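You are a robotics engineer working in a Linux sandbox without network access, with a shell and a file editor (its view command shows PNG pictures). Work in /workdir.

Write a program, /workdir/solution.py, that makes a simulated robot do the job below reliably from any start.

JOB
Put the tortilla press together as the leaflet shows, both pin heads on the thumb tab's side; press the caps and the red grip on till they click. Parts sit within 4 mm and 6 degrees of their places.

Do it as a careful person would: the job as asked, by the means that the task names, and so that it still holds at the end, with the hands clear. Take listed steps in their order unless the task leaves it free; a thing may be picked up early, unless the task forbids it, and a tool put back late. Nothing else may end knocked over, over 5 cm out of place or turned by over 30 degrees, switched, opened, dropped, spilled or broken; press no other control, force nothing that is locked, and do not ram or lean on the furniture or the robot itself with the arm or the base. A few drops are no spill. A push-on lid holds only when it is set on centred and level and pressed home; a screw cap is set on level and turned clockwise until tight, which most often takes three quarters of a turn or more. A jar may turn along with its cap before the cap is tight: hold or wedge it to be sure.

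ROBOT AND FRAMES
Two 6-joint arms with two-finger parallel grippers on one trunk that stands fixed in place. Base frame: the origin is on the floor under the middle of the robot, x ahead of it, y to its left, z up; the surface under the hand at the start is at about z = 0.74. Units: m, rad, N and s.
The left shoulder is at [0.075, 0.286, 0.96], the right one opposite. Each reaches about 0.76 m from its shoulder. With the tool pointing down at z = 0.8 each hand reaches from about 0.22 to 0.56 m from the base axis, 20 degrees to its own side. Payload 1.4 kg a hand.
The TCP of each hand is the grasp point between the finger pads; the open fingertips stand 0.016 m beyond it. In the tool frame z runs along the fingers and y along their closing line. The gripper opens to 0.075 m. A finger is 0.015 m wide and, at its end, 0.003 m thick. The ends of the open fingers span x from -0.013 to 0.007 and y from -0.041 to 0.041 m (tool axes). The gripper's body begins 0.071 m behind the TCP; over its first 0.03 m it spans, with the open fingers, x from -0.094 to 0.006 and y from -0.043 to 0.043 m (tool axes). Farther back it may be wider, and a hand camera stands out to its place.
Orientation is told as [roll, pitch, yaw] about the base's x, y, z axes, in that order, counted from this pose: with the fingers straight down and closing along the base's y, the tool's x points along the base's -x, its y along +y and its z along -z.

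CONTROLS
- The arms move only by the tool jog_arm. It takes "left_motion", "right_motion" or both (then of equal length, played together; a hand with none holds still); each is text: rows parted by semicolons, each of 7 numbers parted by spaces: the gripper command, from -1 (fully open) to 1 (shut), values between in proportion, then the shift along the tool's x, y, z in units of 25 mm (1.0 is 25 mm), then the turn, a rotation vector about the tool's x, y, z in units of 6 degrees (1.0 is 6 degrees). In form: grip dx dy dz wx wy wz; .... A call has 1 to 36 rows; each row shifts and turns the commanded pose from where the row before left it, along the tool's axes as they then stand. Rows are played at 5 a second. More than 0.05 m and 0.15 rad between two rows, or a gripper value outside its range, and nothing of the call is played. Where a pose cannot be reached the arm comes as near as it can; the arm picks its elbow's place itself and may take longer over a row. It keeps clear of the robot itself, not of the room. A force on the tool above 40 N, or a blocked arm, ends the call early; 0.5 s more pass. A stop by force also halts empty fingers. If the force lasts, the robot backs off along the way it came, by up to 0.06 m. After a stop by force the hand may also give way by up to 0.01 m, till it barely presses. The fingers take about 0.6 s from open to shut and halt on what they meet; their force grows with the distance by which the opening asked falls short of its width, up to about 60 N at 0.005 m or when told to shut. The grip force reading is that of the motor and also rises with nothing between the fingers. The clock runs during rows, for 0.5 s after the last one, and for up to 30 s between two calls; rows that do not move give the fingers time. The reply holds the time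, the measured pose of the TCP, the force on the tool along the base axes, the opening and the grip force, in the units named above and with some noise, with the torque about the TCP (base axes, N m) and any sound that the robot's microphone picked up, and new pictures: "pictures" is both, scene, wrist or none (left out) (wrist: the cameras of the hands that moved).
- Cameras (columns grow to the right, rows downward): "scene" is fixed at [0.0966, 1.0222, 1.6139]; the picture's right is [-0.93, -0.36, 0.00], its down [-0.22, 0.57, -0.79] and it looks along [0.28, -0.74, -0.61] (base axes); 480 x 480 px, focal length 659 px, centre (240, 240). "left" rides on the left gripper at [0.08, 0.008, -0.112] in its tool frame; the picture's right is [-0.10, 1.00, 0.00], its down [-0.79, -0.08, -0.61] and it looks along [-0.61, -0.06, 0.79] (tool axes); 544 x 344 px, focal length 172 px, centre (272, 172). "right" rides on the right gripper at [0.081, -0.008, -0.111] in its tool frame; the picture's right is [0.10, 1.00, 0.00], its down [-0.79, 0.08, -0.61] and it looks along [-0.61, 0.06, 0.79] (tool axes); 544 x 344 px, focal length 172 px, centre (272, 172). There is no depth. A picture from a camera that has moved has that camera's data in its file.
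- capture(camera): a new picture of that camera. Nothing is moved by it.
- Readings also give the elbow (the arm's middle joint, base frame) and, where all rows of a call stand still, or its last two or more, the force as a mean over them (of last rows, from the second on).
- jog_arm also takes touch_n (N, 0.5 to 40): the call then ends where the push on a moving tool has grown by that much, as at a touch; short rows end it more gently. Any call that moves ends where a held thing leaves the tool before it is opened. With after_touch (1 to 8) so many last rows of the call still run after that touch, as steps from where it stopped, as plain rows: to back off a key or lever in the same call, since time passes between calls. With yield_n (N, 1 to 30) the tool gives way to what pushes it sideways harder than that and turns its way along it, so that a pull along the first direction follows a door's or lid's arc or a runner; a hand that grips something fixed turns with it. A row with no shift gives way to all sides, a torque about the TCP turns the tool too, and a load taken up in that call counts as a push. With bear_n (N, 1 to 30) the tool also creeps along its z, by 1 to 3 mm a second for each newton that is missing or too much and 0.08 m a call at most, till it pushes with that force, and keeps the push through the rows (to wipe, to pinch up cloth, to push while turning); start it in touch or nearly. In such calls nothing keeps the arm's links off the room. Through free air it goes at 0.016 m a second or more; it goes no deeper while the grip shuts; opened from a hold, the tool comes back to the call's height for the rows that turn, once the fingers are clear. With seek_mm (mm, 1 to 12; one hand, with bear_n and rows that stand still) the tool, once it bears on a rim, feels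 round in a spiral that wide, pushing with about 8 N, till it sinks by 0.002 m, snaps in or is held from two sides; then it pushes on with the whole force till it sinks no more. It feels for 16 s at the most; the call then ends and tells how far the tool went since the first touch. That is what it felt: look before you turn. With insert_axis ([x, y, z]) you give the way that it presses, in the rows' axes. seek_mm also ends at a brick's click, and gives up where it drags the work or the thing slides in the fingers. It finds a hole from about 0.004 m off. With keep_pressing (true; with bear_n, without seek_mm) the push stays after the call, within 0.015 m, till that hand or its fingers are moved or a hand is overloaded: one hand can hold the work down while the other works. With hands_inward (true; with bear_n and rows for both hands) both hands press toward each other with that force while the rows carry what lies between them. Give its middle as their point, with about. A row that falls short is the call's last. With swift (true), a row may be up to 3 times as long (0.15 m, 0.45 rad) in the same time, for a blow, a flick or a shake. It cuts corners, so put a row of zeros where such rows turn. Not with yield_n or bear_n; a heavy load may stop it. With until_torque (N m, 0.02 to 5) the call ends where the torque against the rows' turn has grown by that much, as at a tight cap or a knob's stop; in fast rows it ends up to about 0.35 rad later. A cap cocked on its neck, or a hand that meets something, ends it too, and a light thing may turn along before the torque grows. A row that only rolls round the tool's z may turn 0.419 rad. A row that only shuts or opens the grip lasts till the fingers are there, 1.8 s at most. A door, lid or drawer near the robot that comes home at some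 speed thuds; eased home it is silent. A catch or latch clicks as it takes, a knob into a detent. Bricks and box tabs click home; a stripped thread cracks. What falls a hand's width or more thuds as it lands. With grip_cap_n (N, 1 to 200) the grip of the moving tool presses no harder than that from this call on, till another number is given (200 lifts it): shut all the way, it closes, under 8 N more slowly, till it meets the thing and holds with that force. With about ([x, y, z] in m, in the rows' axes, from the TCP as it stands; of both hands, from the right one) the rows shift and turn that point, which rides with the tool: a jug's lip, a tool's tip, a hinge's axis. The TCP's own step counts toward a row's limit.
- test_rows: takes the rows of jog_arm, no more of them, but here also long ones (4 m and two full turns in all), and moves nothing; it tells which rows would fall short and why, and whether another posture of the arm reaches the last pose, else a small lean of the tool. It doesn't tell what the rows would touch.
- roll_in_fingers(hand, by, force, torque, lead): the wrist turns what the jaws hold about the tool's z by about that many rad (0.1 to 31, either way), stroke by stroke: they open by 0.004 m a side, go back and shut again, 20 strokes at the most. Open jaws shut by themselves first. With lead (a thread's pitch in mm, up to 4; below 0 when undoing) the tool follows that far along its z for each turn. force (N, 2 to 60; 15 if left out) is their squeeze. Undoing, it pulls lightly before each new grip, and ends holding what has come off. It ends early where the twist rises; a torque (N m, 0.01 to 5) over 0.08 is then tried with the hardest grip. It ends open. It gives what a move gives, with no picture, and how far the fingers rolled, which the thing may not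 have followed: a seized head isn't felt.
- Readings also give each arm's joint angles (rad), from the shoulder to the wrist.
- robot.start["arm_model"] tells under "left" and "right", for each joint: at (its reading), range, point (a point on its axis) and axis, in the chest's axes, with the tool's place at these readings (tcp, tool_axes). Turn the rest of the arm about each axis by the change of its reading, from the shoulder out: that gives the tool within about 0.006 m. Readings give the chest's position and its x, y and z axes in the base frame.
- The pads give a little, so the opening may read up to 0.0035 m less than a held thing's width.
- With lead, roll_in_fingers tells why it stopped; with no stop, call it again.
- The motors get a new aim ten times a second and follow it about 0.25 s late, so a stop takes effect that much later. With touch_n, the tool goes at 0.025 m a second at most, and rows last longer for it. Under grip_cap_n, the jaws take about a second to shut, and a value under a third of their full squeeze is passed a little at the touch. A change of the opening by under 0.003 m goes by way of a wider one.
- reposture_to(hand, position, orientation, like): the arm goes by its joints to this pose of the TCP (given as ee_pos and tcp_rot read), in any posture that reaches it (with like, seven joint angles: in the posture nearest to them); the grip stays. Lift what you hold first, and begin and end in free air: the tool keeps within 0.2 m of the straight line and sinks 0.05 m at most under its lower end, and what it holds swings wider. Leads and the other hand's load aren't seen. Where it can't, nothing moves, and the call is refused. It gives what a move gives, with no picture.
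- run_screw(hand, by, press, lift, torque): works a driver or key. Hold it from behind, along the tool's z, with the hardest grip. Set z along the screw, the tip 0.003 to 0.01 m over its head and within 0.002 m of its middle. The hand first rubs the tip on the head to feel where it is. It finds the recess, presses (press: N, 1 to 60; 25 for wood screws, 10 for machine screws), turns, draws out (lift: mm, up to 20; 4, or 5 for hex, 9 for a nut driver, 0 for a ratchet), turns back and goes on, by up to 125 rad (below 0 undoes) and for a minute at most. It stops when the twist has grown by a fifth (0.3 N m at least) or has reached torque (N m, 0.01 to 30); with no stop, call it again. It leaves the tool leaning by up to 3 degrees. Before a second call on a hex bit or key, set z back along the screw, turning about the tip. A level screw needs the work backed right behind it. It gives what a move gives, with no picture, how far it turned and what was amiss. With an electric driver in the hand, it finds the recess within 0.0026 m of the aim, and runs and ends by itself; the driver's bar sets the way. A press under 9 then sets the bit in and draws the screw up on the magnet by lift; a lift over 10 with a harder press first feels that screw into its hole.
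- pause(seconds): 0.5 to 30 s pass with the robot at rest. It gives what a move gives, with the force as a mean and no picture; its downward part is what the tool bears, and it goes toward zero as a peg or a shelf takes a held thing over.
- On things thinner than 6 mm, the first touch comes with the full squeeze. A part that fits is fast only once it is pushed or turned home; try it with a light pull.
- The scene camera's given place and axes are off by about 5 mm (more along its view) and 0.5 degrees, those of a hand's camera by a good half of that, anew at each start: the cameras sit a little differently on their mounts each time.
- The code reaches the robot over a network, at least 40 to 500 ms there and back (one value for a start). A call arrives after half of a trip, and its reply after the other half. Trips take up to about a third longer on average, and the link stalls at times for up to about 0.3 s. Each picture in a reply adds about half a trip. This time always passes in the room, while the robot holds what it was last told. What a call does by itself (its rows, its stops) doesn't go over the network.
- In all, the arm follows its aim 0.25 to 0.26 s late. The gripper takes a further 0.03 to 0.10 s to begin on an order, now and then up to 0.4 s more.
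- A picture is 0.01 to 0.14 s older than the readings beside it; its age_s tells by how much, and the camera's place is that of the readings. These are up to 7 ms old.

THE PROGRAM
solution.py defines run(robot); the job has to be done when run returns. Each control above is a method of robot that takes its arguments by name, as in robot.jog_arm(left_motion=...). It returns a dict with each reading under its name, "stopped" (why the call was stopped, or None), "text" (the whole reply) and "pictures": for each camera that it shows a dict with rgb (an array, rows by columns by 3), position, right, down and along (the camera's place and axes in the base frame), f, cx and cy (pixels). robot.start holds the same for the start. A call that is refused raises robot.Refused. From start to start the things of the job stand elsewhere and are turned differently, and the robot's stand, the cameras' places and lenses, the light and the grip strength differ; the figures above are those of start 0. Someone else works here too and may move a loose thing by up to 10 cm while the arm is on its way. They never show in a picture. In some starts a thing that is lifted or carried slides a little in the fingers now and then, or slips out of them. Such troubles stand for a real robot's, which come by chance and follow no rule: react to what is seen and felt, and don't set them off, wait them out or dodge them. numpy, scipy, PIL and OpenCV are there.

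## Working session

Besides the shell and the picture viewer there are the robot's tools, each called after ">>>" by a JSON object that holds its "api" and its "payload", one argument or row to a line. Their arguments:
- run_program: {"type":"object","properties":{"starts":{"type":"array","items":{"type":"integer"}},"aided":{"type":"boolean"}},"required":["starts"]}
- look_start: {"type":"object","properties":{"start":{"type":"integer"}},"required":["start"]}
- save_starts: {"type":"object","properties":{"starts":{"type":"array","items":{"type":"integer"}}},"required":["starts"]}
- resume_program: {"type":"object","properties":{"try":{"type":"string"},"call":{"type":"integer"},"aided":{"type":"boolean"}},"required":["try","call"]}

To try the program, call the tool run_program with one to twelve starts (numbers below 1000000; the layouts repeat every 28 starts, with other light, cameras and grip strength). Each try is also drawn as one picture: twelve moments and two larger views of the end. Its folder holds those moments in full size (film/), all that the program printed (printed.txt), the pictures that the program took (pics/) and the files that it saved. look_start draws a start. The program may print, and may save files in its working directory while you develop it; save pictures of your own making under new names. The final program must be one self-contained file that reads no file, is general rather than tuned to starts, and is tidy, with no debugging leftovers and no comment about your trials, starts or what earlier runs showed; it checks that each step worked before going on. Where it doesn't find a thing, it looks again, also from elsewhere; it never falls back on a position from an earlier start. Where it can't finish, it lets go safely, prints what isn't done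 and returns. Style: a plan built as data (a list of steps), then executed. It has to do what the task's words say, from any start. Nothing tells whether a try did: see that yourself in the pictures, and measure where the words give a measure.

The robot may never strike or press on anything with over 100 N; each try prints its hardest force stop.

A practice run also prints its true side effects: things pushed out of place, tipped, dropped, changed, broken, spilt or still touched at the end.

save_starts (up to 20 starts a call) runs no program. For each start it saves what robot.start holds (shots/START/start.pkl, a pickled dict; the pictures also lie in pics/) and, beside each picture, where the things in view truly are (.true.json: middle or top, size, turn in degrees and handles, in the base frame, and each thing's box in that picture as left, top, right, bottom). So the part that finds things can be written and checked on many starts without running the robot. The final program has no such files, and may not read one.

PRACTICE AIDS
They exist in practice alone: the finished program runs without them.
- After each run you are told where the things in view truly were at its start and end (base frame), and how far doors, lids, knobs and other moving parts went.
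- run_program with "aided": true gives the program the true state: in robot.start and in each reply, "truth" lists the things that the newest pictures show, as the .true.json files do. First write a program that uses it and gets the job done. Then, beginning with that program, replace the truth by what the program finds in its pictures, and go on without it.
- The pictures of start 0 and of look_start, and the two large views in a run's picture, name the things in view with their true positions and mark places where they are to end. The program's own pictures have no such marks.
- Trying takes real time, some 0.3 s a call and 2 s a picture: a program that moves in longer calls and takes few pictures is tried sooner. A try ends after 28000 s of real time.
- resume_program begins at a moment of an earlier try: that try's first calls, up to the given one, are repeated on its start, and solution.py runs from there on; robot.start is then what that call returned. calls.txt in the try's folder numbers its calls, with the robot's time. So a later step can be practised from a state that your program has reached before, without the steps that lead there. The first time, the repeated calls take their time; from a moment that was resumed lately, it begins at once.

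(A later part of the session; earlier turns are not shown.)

```bash
cd /workdir; ls; wc -l src/* dev/*.py; cat src/p1_shapes.py
```

```text
dev
pics
runs
shots
solution.py
src
src_old1
start0
   248 src/p1_shapes.py
   377 src/p2_vision.py
   173 src/p3_arm.py
    13 dev/an3.py
    12 dev/an5.py
    13 dev/an5b.py
    17 dev/an5c.py
    29 dev/ba.py
    42 dev/ba2.py
     3 dev/build.py
     7 dev/dbg.py
    23 dev/e1.py
    20 dev/e10.py
    39 dev/e11.py
    24 dev/e12.py
    28 dev/e13.py
    11 dev/e2.py
    53 dev/e3.py
    16 dev/e4.py
    14 dev/e5.py
    35 dev/e6.py
    23 dev/e7.py
    14 dev/e8.py
    17 dev/e9.py
    25 dev/err.py
    46 dev/ex.py
    38 dev/ex1.py
     9 dev/ex2.py
    10 dev/ex3.py
    37 dev/ex_arm.py
    17 dev/fing.py
    26 dev/fing2.py
    35 dev/geo.py
    54 dev/hook.py
    10 dev/lag.py
    34 dev/lib0.py
    18 dev/mont.py
    52 dev/obs.py
     8 dev/obs2.py
     6 dev/off.py
    18 dev/r1.py
    26 dev/r2.py
    23 dev/r3.py
     7 dev/r4.py
    15 dev/t1.py
    22 dev/t2.py
    23 dev/t3.py
     1 dev/viewlist.py
    41 dev/views.py
   122 dev/vis.py
  1974 total
"""Puts the tortilla press together as its leaflet shows.

Every part has an edge model. A Kalman filter fits these models to the pictures and so keeps the
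poses of the parts and the true poses of the hands. The job is a list of steps (PLAN); each step
steers by the pictures, checks its result and tries again where it has to.
"""
import cv2
import numpy as np
from scipy.spatial import ConvexHull
from scipy.spatial.transform import Rotation

MM = 0.001
DEG = np.pi / 180
TABLE = 0.74
UP = np.array([0.0, 0.0, 1.0])
HANDS = ("left", "right")
SIDE = {"left": 1, "right": -1}


class Trouble(Exception):
    """A step did not work as it should."""


# ---------------------------------------------------------------- poses

def turn(vector):
    return Rotation.from_rotvec(vector).as_matrix()


def turn_of(R):
    return Rotation.from_matrix(R).as_rotvec()


def pose(p=(0, 0, 0), R=np.eye(3)):
    T = np.eye(4)
    T[:3, :3], T[:3, 3] = R, p
    return T


def shift(x=0.0, y=0.0, z=0.0):
    return pose((x, y, z))


def spin(x=0.0, y=0.0, z=0.0):
    return pose(R=turn([x, y, z]))


def twist(v):
    return pose(v[:3], turn(v[3:]))


def twist_of(T):
    return np.r_[T[:3, 3], turn_of(T[:3, :3])]


def inv(T):
    return pose(-T[:3, :3].T @ T[:3, 3], T[:3, :3].T)


def apply(T, points):
    return np.asarray(points) @ T[:3, :3].T + T[:3, 3]


def adjoint(T):
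    A = np.zeros((6, 6))
    A[:3, :3] = A[3:, 3:] = T[:3, :3]
    A[:3, 3:] = np.cross(T[:3, 3], T[:3, :3].T).T
    return A


def between(A, B, t):
    return A @ twist(t * twist_of(inv(A) @ B))


def heading(T):
    return np.arctan2(T[1, 0], T[0, 0])


def norm(v):
    return np.linalg.norm(v, axis=-1)


FINGERS_DOWN = spin(y=np.pi)


def tool_turn(roll, pitch, yaw):
    return spin(z=yaw) @ spin(y=pitch) @ spin(x=roll) @ FINGERS_DOWN


def mm(x=0.0, y=0.0, z=0.0):
    return shift(x * MM, y * MM, z * MM)


def degrees(x=0.0, y=0.0, z=0.0):
    return spin(x * DEG, y * DEG, z * DEG)


def tool_at(x, y, z, roll=0.0, pitch=0.0, yaw=0.0):
    """A pose of the tool, in mm and degrees."""
    return mm(x, y, z) @ tool_turn(roll * DEG, pitch * DEG, yaw * DEG)


def levelled(T):
    return shift(*T[:3, 3]) @ spin(z=heading(T))


# ---------------------------------------------------------------- shapes (in mm)

def circle(radius, n, centre=(0, 0)):
    a = np.arange(n) * 2 * np.pi / n
    return np.c_[np.cos(a), np.sin(a)] * radius + centre


def oblong(u0, u1, v0, v1, rounding=0):
    """A rectangle whose corners, counted from (u1, v1) anticlockwise, may be rounded."""
    outline = []
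    corners = ((u1, v1, 1, 1), (u0, v1, -1, 1), (u0, v0, -1, -1), (u1, v0, 1, -1))
    for k, ((u, v, su, sv), r) in enumerate(zip(corners, np.broadcast_to(rounding, 4))):
        a = (k + np.linspace(0, 1, 5 if r else 1)) * np.pi / 2
        outline.append(np.c_[u + r * (np.cos(a) - su), v + r * (np.sin(a) - sv)])
    return np.vstack(outline)


def lift_out(axis, outline, level):
    order = {"x": [2, 0, 1], "y": [0, 2, 1], "z": [0, 1, 2]}[axis]
    return np.c_[outline, np.full(len(outline), float(level))][:, order]


def prism(axis, outline, low, high, yaw=0, sharp=(True, True)):
    """A convex outline drawn out along an axis: its edges and its bounding planes.

    An edge is (start, end, normal of one face, normal of the other, whether it shows as a crease).
    """
    outline = np.asarray(outline, float)
    R = turn([0, 0, yaw * DEG])
    run = np.roll(outline, -1, 0) - outline
    N = lift_out(axis, np.c_[run[:, 1], -run[:, 0]] / norm(run)[:, None], 0) @ R.T
    along = lift_out(axis, [[0, 0]], 1)[0] @ R.T
    A, B = (lift_out(axis, outline, level) @ R.T * MM for level in (low, high))
    edges = []
    for i in range(len(outline)):
        edges += [(A[i - 1], A[i], N[i - 1], -along, sharp[0]), (B[i - 1], B[i], N[i - 1], along, sharp[1]),
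                  (A[i], B[i], N[i - 1], N[i], N[i - 1] @ N[i] < 0.8)]
    return edges, [np.r_[np.c_[N, (N * A).sum(1)], [[*along, high * MM], [*-along, -low * MM]]]]


def mouth(radius, centre, y, facing):
    """The rim of a bore along y."""
    P = lift_out("y", circle(radius, 16, centre), y) * MM
    normal = np.array([0.0, facing, 0.0])
    return [(P[i - 1], P[i], normal, normal, True) for i in range(16)], []


def depth_in(solids, points):
    """How deep each point lies in the nearest of the convex solids (below zero: outside)."""
    return np.max([(s[:, 3] - points @ s[:, :3].T).min(1) for s in solids], 0)


def hidden_by(solids, eye, points):
    rays, hidden = points - eye, np.zeros(len(points), bool)
    for s in solids:
        rate = rays @ s[:, :3].T
        t = (s[:, 3] - 0.2 * MM - s[:, :3] @ eye) / np.where(np.abs(rate) < 1e-12, 1e-12, rate)
        hidden |= np.where(rate < 0, t, 0).max(1).clip(0) < np.where(rate >= 0, t, 1).min(1).clip(max=1)
    return hidden


class Shape:
    """Points along the edges of a thing, its solids, and where its colour must show."""

    def __init__(self, pieces, step, colour=None, probes=()):
        a, b, n1, n2, crease = map(np.array, zip(*[e for edges, _ in pieces for e in edges]))
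        self.solids = [s for _, solids in pieces for s in solids]
        length = norm(b - a)
        count = np.maximum(1, np.round(length / (step * MM))).astype(int)
        i = np.repeat(np.arange(len(a)), count)
        t = np.concatenate([(np.arange(c) + 0.5) / c for c in count])
        self.points, self.spans = a[i] + (b - a)[i] * t[:, None], ((b - a) / count[:, None])[i]
        self.n1, self.n2, self.crease = n1[i], n2[i], crease[i]
        self.colour, self.probes = colour, np.array(probes, float) * MM

    def edges_facing(self, eye):
        view = eye - self.points
        view /= norm(view)[:, None]
        f1, f2 = (view * self.n1).sum(1), (view * self.n2).sum(1)
        return np.flatnonzero(((f1 > 0) != (f2 > 0)) | (self.crease & (f1 > 0.08) & (f2 > 0.08)))


# The base's frame lies on the table under the plate's middle; x runs to the lid's hinge, y to the caps.
EAR_IN, EAR_OUT = 21.2, 30.7
HINGE, PIVOT = (97.6, 30.0), (-97.1, 56.4)


def base_shape():
    pieces = [prism("z", circle(80, 96), 10.6, 19.5), prism("z", oblong(-113.1, 114.5, -EAR_OUT, EAR_OUT), 8.4, 16.3),
              prism("z", oblong(110.8, 114.5, -EAR_IN, EAR_IN), 16.3, 27.3)]
    for low, high in ((-EAR_OUT, -EAR_IN), (EAR_IN, EAR_OUT)):
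        for x0, x1, top, hole in ((-113.1, -81.2, 71.2, PIVOT), (82, 114.5, 44.7, HINGE)):
            pieces += [prism("y", oblong(x0, x1, 16.3, top, [6.6, 6.6, 0, 0]), low, high),
                       mouth(4.5, hole, low, -1), mouth(4.5, hole, high, 1)]
    return Shape(pieces, 2)


def lid_shape():
    knuckle = np.r_[oblong(77, 108.8, 0, 21.4, 5.5)[:9], [(72.5, 7), (72.5, 0.6)], oblong(77, 108.8, 0, 21.4, 5.5)[15:]]
    pieces = [prism("z", circle(80, 96), 0.6, 7.3), prism("y", knuckle, -20.3, 20.3),
              prism("y", [(77, 7.3), (77, 15.5), (41.8, 24.7), (-64.2, 24.7), (-74.2, 7.3)], -7.3, 7.3),
              prism("z", oblong(79, 99.8, -11, 11, [6, 0, 0, 6]), 2.5, 7.3, yaw=-125)]
    pieces += [prism("z", oblong(12, 72.5, -1.5, 1.5), 7.3, 8.5, yaw=a, sharp=(False, False))
               for a in (-135, -90, -45, 45, 90, 135)]
    return Shape(pieces + [mouth(4.4, (97.2, 9.9), s * 20.3, s) for s in (-1, 1)], 2)


def lever_shape():
    pieces = [prism("y", oblong(-12, 12, -11, 11, 5.5), -20.3, 20.3), prism("x", oblong(-7.5, 7.5, -10.1, 5.2), 12, 140.2),
              prism("x", circle(5.4, 24, (0, -1.2)), 140.2, 194.4)]
    return Shape(pieces + [mouth(4.3, (0, 0), s * 20.3, s) for s in (-1, 1)], 1.5)


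# The small parts lie along y: a pin from its head, a cap and the grip from their open ends.
SHAPES = {
    "base": base_shape(), "lid": lid_shape(), "lever": lever_shape(),
    "pin": Shape([prism("y", circle(8.9, 24), 0, 12), prism("y", circle(3.9, 16), 12, 85.6, sharp=(True, False))],
                 1, "brass", [(0, y, 0) for y in (3, 9, 20, 35, 50, 65, 80)]),
    "cap": Shape([prism("y", circle(8.8, 24), 0, 15, sharp=(False, False))],
                 1, "black", [(x, y, 0) for x in (-4, 4) for y in (4, 12)]),
    "grip": Shape([prism("y", circle(10.8, 24), 0, 67, sharp=(True, False)), mouth(6.3, (0, 0), 0, -1)],
                  1, "red", [(x, y, 0) for x in (-5, 5) for y in (6, 25, 45, 62)]),
}

# A finger in the tool's frame, as (x, distance from its inner face, z).
FINGER_BACK = [(5, 3.9, 14), (5, 4.7, 10), (5, 6.6, 0), (5, 8.6, -10), (5, 12.7, -20), (5, 17, -30), (5, 21, -40), (5, 24.5, -50)]
FINGER_FRONT = [(-3, 0, 14), (-8.5, 0, 8), (-14, 0, 2), (-18.5, 0, -4.6), (-27, 0, -17.6), (-35, 0, -29.7)]


def finger_points(points, side, gap):
    return np.array(points, float) * [MM, side * MM, MM] + [0, side * gap / 2, 0]


def hand_solids(gap):
    """Convex solids that cover the gripper, with a little to spare."""
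    tip = [(7, -0.5, 17), (-5, -0.5, 16), (7, 5, 17), (-5, 5, 16)]
    knee = [(8, -0.5, -10), (-24, -0.5, -10), (8, 10, -10), (-24, 4, -10)]
    root = [(8, -0.5, -72), (-62, -0.5, -72), (8, 33, -72), (8, 28, -52), (-62, 8, -72)]
    hulls = [finger_points(part, side, gap) for side in (-1, 1) for part in (tip + knee, knee + root)]
    for x0, x1, y, z0, z1 in ((-94, 8, 44, -105, -64), (-76, -12, 32, -200, -105)):
        hulls.append(np.array([(x, s * y, z) for x in (x0, x1) for s in (-1, 1) for z in (z0, z1)]) * MM)
    return [ConvexHull(points).equations * [1, 1, 1, -1] for points in hulls]
```

```bash
cd /workdir; cat src/p2_vision.py
```

```text
# ---------------------------------------------------------------- pictures

class Picture:
    """One camera picture with the edge and colour maps that the fits read."""

    def __init__(self, camera, data):
        self.camera, self.rgb, self.f = camera, data["rgb"], data["f"]
        self.centre = np.array([data["cx"], data["cy"]]) - 0.5
        self.size = np.array(self.rgb.shape[1::-1])
        axes = Rotation.from_matrix(np.c_[data["right"], data["down"], data["along"]]).as_matrix()
        self.given_pose = pose(data["position"], axes)
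        self.smooth = cv2.GaussianBlur(self.rgb.astype(np.float32), (0, 0), 0.5)
        self.maps = {}

    def project(self, points):
        return points[..., :2] / np.maximum(points[..., 2:], 1e-3) * self.f + self.centre

    def shows(self, points):
        at = self.project(points)
        return (points[..., 2] > 0.02) & (at > 3).all(-1) & (at < self.size - 4).all(-1)

    def cell(self, at):
        """Row and column of the pixels nearest to these places."""
        at = np.clip(np.rint(at).astype(int), 0, self.size - 1)
        return at[..., 1], at[..., 0]

    def edgelets(self, points, spans):
        """Place, normal and length in the picture of short edge pieces given in the camera's frame."""
        at = self.project(points)
        run = self.project(points + spans) - at
        length = norm(run) + 1e-9
        return at, np.c_[-run[:, 1], run[:, 0]] / length[:, None], np.minimum(length, 5)

    def edge_map(self, spread):
        """For each of twelve directions, how near (within `spread` pixels) an edge of it lies."""
        if not self.maps.get(0):
            log = cv2.GaussianBlur(np.log(self.smooth + 20), (0, 0), 0.7)
            gx, gy = cv2.Sobel(log, -1, 1, 0, scale=1 / 8), cv2.Sobel(log, -1, 0, 1, scale=1 / 8)
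            a, b = (gx * gx - gy * gy).mean(2), 2 * (gx * gy).mean(2)
            angle, steep = 0.5 * np.arctan2(b, a), np.sqrt(np.hypot(a, b))
            X, Y = np.meshgrid(*(np.arange(n, dtype=np.float32) for n in self.size))
            near = {k: cv2.remap(steep, X + k * np.cos(angle), Y + k * np.sin(angle), cv2.INTER_LINEAR) for k in (-2, -1, 1, 2)}
            peak = (steep - np.minimum(near[2], near[-2])).clip(0) * (steep >= np.maximum(near[1], near[-1]))
            edge = peak ** 2 / (peak ** 2 + 0.012 ** 2)
            self.maps[0] = [(edge * np.exp(-(np.sin(angle - k * np.pi / 12) / 0.27) ** 2)).astype(np.float32) for k in range(12)]
        if spread not in self.maps:
            disc = cv2.getStructuringElement(cv2.MORPH_ELLIPSE, (2 * spread + 1,) * 2)
            self.maps[spread] = np.array([cv2.GaussianBlur(cv2.dilate(m, disc), (0, 0), 0.8 * spread) for m in self.maps[0]])
        return self.maps[spread]

    def edge_score(self, at, normals, spread):
        direction = np.rint(np.arctan2(normals[:, 1], normals[:, 0]) * 12 / np.pi).astype(int) % 12
        return self.edge_map(spread)[(direction, *self.cell(at))].mean(-1)

    def colour_map(self, colour):
        if colour not in self.maps:
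            pixels = self.smooth[::4, ::4].reshape(-1, 3) + 1
            pale = pixels[(pixels.min(1) > 0.55 * pixels.max(1)) & (pixels.sum(1) > np.median(pixels.sum(1)))]
            white = np.median(pale, 0) if len(pale) > 50 else np.full(3, 190.0)
            r, g, b = np.moveaxis((self.smooth + 2) / white, 2, 0)
            self.maps.update(red=(g < 0.45 * r) & (r > 0.25), black=(r < 0.42) & (g < 0.42) & (b > 0.65 * r),
                             brass=(g > 0.62 * r) & (b < 0.47 * g))
        return self.maps[colour]

    def nearest_edges(self, at, normals, tolerance):
        """How far along its normal each place lies from the likeliest edge, and how clear that edge is."""
        s = np.arange(-3 * tolerance - 1.5, 3 * tolerance + 1.6, 0.5)
        profile = 0
        for k in (-1, 0, 1):
            q = (at + k * normals[:, ::-1] * [1, -1])[:, None] + normals[:, None] * s[:, None]
            profile = profile + cv2.remap(self.smooth, q.astype(np.float32), None, cv2.INTER_CUBIC,
                                          borderMode=cv2.BORDER_REPLICATE) / 3
        steep = np.sqrt((((profile[:, 2:] - profile[:, :-2]) / (profile.mean(1, keepdims=True) + 20)) ** 2).mean(2))
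        a, b, c = steep[:, :-2], steep[:, 1:-1], steep[:, 2:]
        is_peak = (b > a) & (b >= c)
        offset = np.where(is_peak, s[2:-2] + 0.25 * (a - c) / np.minimum(a - 2 * b + c, -1e-9), 0)
        clear = is_peak * b ** 2 / (b ** 2 + 0.02 ** 2)
        merit = clear * (b / steep.max(1, keepdims=True).clip(1e-6)) ** 0.7 * np.exp(-0.5 * (offset / (1.5 * tolerance)) ** 2)
        best = np.arange(len(at)), merit.argmax(1)
        return offset[best], clear[best]

    def motion(self, A, points):
        """How the pictures of a thing's points move with a twist of the thing; A is its pose in the camera."""
        seen = apply(A, points)
        rate = np.zeros((len(points), 2, 3))
        rate[:, 0, 0] = rate[:, 1, 1] = 1
        rate[:, :, 2] = -seen[:, :2] / seen[:, 2:]
        rate = (rate * (self.f / seen[:, 2])[:, None, None]) @ A[:3, :3]
        return np.concatenate([rate, np.cross(points[:, None], rate)], 2)

    def edge_equations(self, A, points, spans, tolerance):
        """Normal equations for the twist that lays a thing's edges on the picture's, and the share that matches."""
        seen = apply(A, points)
        at, normals, length = self.edgelets(seen, spans @ A[:3, :3].T)
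        blur = np.hypot(0.75, 0.35 * MM * self.f / seen[:, 2].clip(0.04))
        offset, clear = self.nearest_edges(at, normals, tolerance * np.median(blur) / 0.8)
        J = np.einsum("ni,nij->nj", normals, self.motion(A, points))
        weight = 0.3 * length * clear / blur ** 2 / (1 + (offset / (blur * tolerance)) ** 2) ** 2
        match = np.average(clear * np.exp(-0.5 * (offset / blur) ** 2), weights=length)
        return J.T @ (J * weight[:, None]), J.T @ (weight * offset), match


def nominal_mount(hand):
    vector = {"left": [-0.4965, -0.5476, 1.602], "right": [-0.5334, -0.484, 1.4157]}[hand]
    return pose([0.08, 0.008 * SIDE[hand], -0.1113], turn(vector))


def true_mount(picture, gap):
    """The camera's pose in the tool's frame, from the outline of the fingers; None if it does not show."""
    points, spans = [], []
    for outline in (FINGER_BACK, FINGER_FRONT):
        for side in (-1, 1):
            P = finger_points(outline, side, gap)
            for a, b in zip(P, P[1:]):
                points += [a + (b - a) * t for t in (0.1, 0.3, 0.5, 0.7, 0.9)]
                spans += [(b - a) / 5] * 5
    points, spans, nominal = np.array(points), np.array(spans), inv(nominal_mount(picture.camera))
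    at, normals, _ = picture.edgelets(apply(nominal, points), spans @ nominal[:3, :3].T)
    grid = np.stack(np.meshgrid(*[np.arange(-8, 9) * MM] * 3), -1).reshape(-1, 3)
    score = picture.edge_score(at + np.einsum("nij,gj->gni", picture.motion(nominal, points)[:, :, :3], grid), normals, 1)
    x = np.r_[grid[np.argmax(score - (norm(grid) / 0.03) ** 2)], 0, 0, 0]
    prior = np.diag(1 / np.array([3 * MM] * 3 + [0.2 * DEG] * 3) ** 2)
    for tolerance in (1.5, 1, 1, 1):
        H, b, match = picture.edge_equations(nominal @ twist(x), points, spans, tolerance)
        x += np.linalg.solve(H + prior, b - prior @ x)
    return inv(nominal @ twist(x)) if match > 0.7 else None


# ---------------------------------------------------------------- what is known of the world

def spread_of(x, y, z, roll, pitch, yaw):
    return np.array([x * MM, y * MM, z * MM, roll * DEG, pitch * DEG, yaw * DEG])


def fading(A, B):
    """The share of a hand's own pose error that stays the same from one pose to another."""
    way = twist_of(inv(A) @ B)
    return np.exp(-(norm(way[:3]) / 0.35) ** 2 - (norm(way[3:]) / 1.2) ** 2)


class Frame:
    """A pose, given in its parent's frame, with six places in the filter's state for its error."""

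    def __init__(self, index, shape=None):
        self.slot, self.shape = slice(6 * index, 6 * index + 6), shape
        self.local, self.parent, self.known = np.eye(4), None, False


class World:
    """A Kalman filter over the poses of the things, the hands and the joints' offsets."""

    FIT_SPREAD = spread_of(0.15, 0.15, 0.15, 0.1, 0.1, 0.1)
    HAND_SPREAD = spread_of(4, 4, 4, 0.9, 0.9, 0.9)
    GOOD_MATCH, SURE_MATCH = 0.45, 0.55

    def __init__(self, things):
        names = [*HANDS, *(hand + " joints" for hand in HANDS), "scene", *things]
        self.frames = {name: Frame(i, SHAPES[things[name]] if name in things else None) for i, name in enumerate(names)}
        self.things = list(things)
        self.x, self.P = np.zeros(6 * len(names)), np.zeros((6 * len(names),) * 2)
        self.mount = {hand: nominal_mount(hand) for hand in HANDS}
        self.joint_map, self.gripper, self.last_seen = {}, {}, {}
        self.rng = np.random.default_rng(0)
        self.loosen("scene", spread_of(5, 5, 8, 0.5, 0.5, 0.5))
        for hand in HANDS:
            self.loosen(hand, self.HAND_SPREAD)
            self.loosen(hand + " joints", np.array([0.7, 2, 3, 3.5, 1.5, 1.7]) * DEG)

    def loosen(self, name, spread):
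        slot = self.frames[name].slot
        self.P[slot, slot] += np.diag(np.square(spread))

    def put(self, name, T, spread, parent=None):
        """Sets a thing's pose (given in the room) anew."""
        frame = self.frames[name]
        frame.local, frame.parent, frame.known = inv(self.pose(parent)) @ T if parent else T, parent, True
        self.x[frame.slot] = self.P[frame.slot] = self.P[:, frame.slot] = 0
        self.loosen(name, spread)

    def hand_moved(self, hand, reading, joint_map, gap):
        self.frames[hand].local, self.joint_map[hand], self.gripper[hand] = reading, joint_map, hand_solids(gap)
        self.last_seen.setdefault(hand, reading)

    def _catch_up(self):
        """The part of a hand's error that joint offsets do not explain fades with the way that it has gone."""
        for hand in HANDS:
            frame, before = self.frames[hand], self.last_seen[hand]
            keep, play = fading(before, frame.local), min(1.0, norm(before[:3, 3] - frame.local[:3, 3]) / 0.001)
            self.x[frame.slot] *= keep
            self.P[frame.slot] *= keep
            self.P[:, frame.slot] *= keep
            self.loosen(hand, self.HAND_SPREAD * np.sqrt(1 - keep ** 2 + 0.15 * play ** 2))
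            self.last_seen[hand] = frame.local

    def error(self, name):
        frame = self.frames[name]
        if name not in HANDS:
            return self.x[frame.slot]
        offsets = self.x[self.frames[name + " joints"].slot]
        return self.x[frame.slot] * fading(self.last_seen[name], frame.local) + self.joint_map[name] @ offsets

    def pose(self, name, within=None):
        frame = self.frames[name]
        T = frame.local @ twist(self.error(name))
        T = self.pose(frame.parent) @ T if frame.parent else T
        return inv(self.pose(within)) @ T if within else T

    def camera(self, name):
        return self.pose(name) @ self.mount.get(name, np.eye(4))

    def sway(self, name):
        """How a frame's pose moves with the state, as a twist in the room's axes."""
        frame, A = self.frames[name], adjoint(self.pose(name))
        J = self.sway(frame.parent) if frame.parent else np.zeros((6, len(self.x)))
        J[:, frame.slot] += A
        if name in HANDS:
            J[:, self.frames[name + " joints"].slot] += A @ self.joint_map[name]
        return J

    def relative_sway(self, name, other):
        return adjoint(inv(self.pose(name))) @ (self.sway(name) - self.sway(other))

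    def solids(self):
        hands = [(hand, self.gripper[hand]) for hand in HANDS]
        return hands + [(name, self.frames[name].shape.solids) for name in self.things if self.frames[name].known]

    def in_view(self, picture, name):
        """The edge points of a thing that nothing known hides from the camera."""
        shape, camera, T = self.frames[name].shape, self.camera(picture.camera), self.pose(name)
        i = shape.edges_facing(apply(inv(T), camera[:3, 3]))
        i = i[picture.shows(apply(inv(camera) @ T, shape.points[i]))]
        for other, solids in self.solids():
            into = inv(self.pose(other))
            i = i[~hidden_by(solids, apply(into, camera[:3, 3]), apply(into @ T, shape.points[i]))]
        return shape.points[i], shape.spans[i]

    def _views(self, picture, names):
        """For each thing of which enough is in view: its edge points, their spans and their length in pixels."""
        views = {}
        for name in names:
            points, spans = self.in_view(picture, name)
            A = inv(self.camera(picture.camera)) @ self.pose(name)
            length = picture.edgelets(apply(A, points), spans @ A[:3, :3].T)[2]
            if length.sum() > 20:
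                views[name] = points, spans, length
        return views

    def _rough_fit(self, picture, names, prior_state):
        """Searches the few directions of the state that move the edges most, from coarse to fine."""
        views = self._views(picture, names)
        if not views:
            return
        values, vectors = np.linalg.eigh(self.P)
        root = vectors * np.sqrt(values.clip(0))
        share = min(1.0, 220 / sum(len(points) for points, _, _ in views.values()))
        parts = []
        for name, (points, spans, length) in views.items():
            i = self.rng.choice(len(points), max(6, int(share * len(points))), p=length / length.sum())
            A = inv(self.camera(picture.camera)) @ self.pose(name)
            parts.append((*picture.edgelets(apply(A, points[i]), spans[i] @ A[:3, :3].T)[:2],
                          picture.motion(A, points[i]) @ self.relative_sway(name, picture.camera)))
        at, normals, motion = map(np.concatenate, zip(*parts))
        _, size, modes = np.linalg.svd((motion @ root).reshape(2 * len(at), -1) / np.sqrt(len(at)), full_matrices=False)
        if size[0] < 0.8:
            return
        size, modes = size[:8].clip(1e-3), root @ modes[:8].T
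        at, motion = at + motion @ (prior_state - self.x), (motion @ modes).reshape(2 * len(at), -1)
        tries = self.rng.normal(size=(3000 if size[0] > 4 else 600, len(size))) * 1.2
        for spread in [s for s in (8, 8, 5, 5, 3, 3, 2, 2, 1, 1, 1) if s <= max(1, 0.6 * size[0])]:
            score = picture.edge_score(at + (tries @ motion.T).reshape(len(tries), -1, 2), normals, spread)
            best = tries[np.argsort(0.004 * (tries ** 2).sum(1) - score)[:50]]
            a, b, c = best[self.rng.integers(0, 50, (3, 800))]
            tries = np.r_[best, a + 0.5 * (b - c) + self.rng.normal(size=a.shape) * np.minimum(0.4 * spread / size, 0.3)]
        self.x = prior_state + modes @ best[0]

    def _fine_fit(self, picture, names, prior_state):
        """The iterated Kalman update; gives the matching share of each thing's edges, and the new covariance."""
        matches, gain = {}, np.eye(len(self.x))
        for k, tolerance in enumerate((2, 1.4, 1, 1, 1)):
            views = self._views(picture, names) if k in (0, 2) else views
            information, pull, matches = np.zeros_like(self.P), np.zeros_like(self.x), {}
            for name, (points, spans, _) in views.items():
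                A = inv(self.camera(picture.camera)) @ self.pose(name)
                H, b, matches[name] = picture.edge_equations(A, points, spans, tolerance)
                J = self.relative_sway(name, picture.camera)
                soften = J.T @ np.linalg.inv(np.eye(6) + H * self.FIT_SPREAD ** 2)
                information += soften @ H @ J
                pull += soften @ b
            gain = np.linalg.solve(np.eye(len(self.x)) + self.P @ information, self.P)
            self.x = prior_state + gain @ (pull + information @ (self.x - prior_state))
        return matches, (gain + gain.T) / 2

    def fit(self, picture, names):
        """Updates the state from those of the things that match the picture; gives the match of each in view."""
        self._catch_up()
        names, prior_state, result = [name for name in names if self.frames[name].known], self.x.copy(), {}
        while names:
            for _ in range(2):
                self._rough_fit(picture, names, prior_state)
            matches, P = self._fine_fit(picture, names, prior_state)
            result.update(matches)
            if matches and min(matches.values()) >= self.GOOD_MATCH:
                self.P = P
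                break
            self.x = prior_state.copy()
            names = [name for name in matches if name != min(matches, key=matches.get)]
        return result

    def _candidates(self, picture, name, height, yaws, radius):
        """The poses lying level below the camera whose edges and colour match the picture best."""
        shape, camera = self.frames[name].shape, self.camera(picture.camera)
        into, tile, found = inv(camera), 0.1, []
        for corner in np.stack(np.meshgrid(*[np.arange(-4, 5) * tile] * 2), -1).reshape(-1, 2):
            middle = np.r_[camera[:2, 3] + corner, height]
            if norm(corner - [0.1, 0]) > radius:
                continue
            steps = np.arange(-tile / 2, tile / 2, 3 * MM if shape.colour else 4 * MM)
            grid = np.stack(np.meshgrid(steps, steps, [0.0]), -1).reshape(-1, 3)
            grid = grid[picture.shows(apply(into, middle + grid))]
            for hand in HANDS:
                back = inv(self.pose(hand))
                grid = grid[~hidden_by(self.gripper[hand], apply(back, camera[:3, 3]), apply(back, middle + grid))]
            for yaw in yaws:
                A = into @ shift(*middle) @ spin(z=yaw)
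                offsets, bonus = grid, np.zeros(len(grid))
                if shape.colour:
                    probes = apply(A, shape.probes) + (grid @ into[:3, :3].T)[:, None]
                    bonus = picture.colour_map(shape.colour)[picture.cell(picture.project(probes))].mean(1)
                    offsets, bonus = grid[bonus > 0.4], bonus[bonus > 0.4]
                if len(offsets) == 0:
                    continue
                eye = inv(A)[:3, 3]
                i = self.rng.permutation(shape.edges_facing(eye))[:200]
                i = i[~hidden_by(shape.solids, eye, shape.points[i])]
                points = apply(A, shape.points[i])
                normals = picture.edgelets(points, shape.spans[i] @ A[:3, :3].T)[1]
                at = picture.project(points + (offsets @ into[:3, :3].T)[:, None])
                score = picture.edge_score(at, normals, 2) + 0.5 * bonus
                found.append((score.max(), shift(*(offsets[score.argmax()] + middle)) @ spin(z=yaw)))
        return [T for _, T in sorted(found, key=lambda item: -item[0])]

    def _is_taken(self, name, T):
        """Whether another thing of the same kind is known to lie there."""
        shape = self.frames[name].shape
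        middle = shape.points.mean(0)
        return any(norm(apply(self.pose(other), middle) - apply(T, middle)) < 0.02 for other in self.things
                   if other != name and self.frames[other].known and self.frames[other].shape is shape)

    def _colour_share(self, picture, name):
        shape, A = self.frames[name].shape, inv(self.camera(picture.camera)) @ self.pose(name)
        if not shape.colour:
            return 1.0
        return picture.colour_map(shape.colour)[picture.cell(picture.project(apply(A, shape.probes)))].mean()

    def find(self, picture, name, height, yaws, radius, spread):
        """Searches a picture for a thing whose place is not known; tells whether it was found."""
        self._catch_up()
        frame, before, tried, results = self.frames[name], (self.x.copy(), self.P.copy()), [], []
        for T in self._candidates(picture, name, height, yaws, radius):
            if self._is_taken(name, T) or any(norm(twist_of(inv(T) @ other) * [1, 1, 1, 0, 0, 0.05]) < 0.02 for other in tried):
                continue
            tried.append(T)
            self.put(name, T, spread)
            match = self.fit(picture, [name]).get(name, 0)
            whole = len(self.in_view(picture, name)[0]) / len(frame.shape.edges_facing(
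                apply(inv(self.pose(name)), self.camera(picture.camera)[:3, 3])))
            results.append((match * min(1, whole / 0.5) * min(1, self._colour_share(picture, name) / 0.5), T, self.x, self.P))
            self.x, self.P = before[0].copy(), before[1].copy()
            if len(tried) == 5:
                break
        match, *state = max(results, key=lambda result: result[0], default=[0])
        frame.known = match > self.SURE_MATCH
        if frame.known:
            frame.local, self.x, self.P = state
        return frame.known
```

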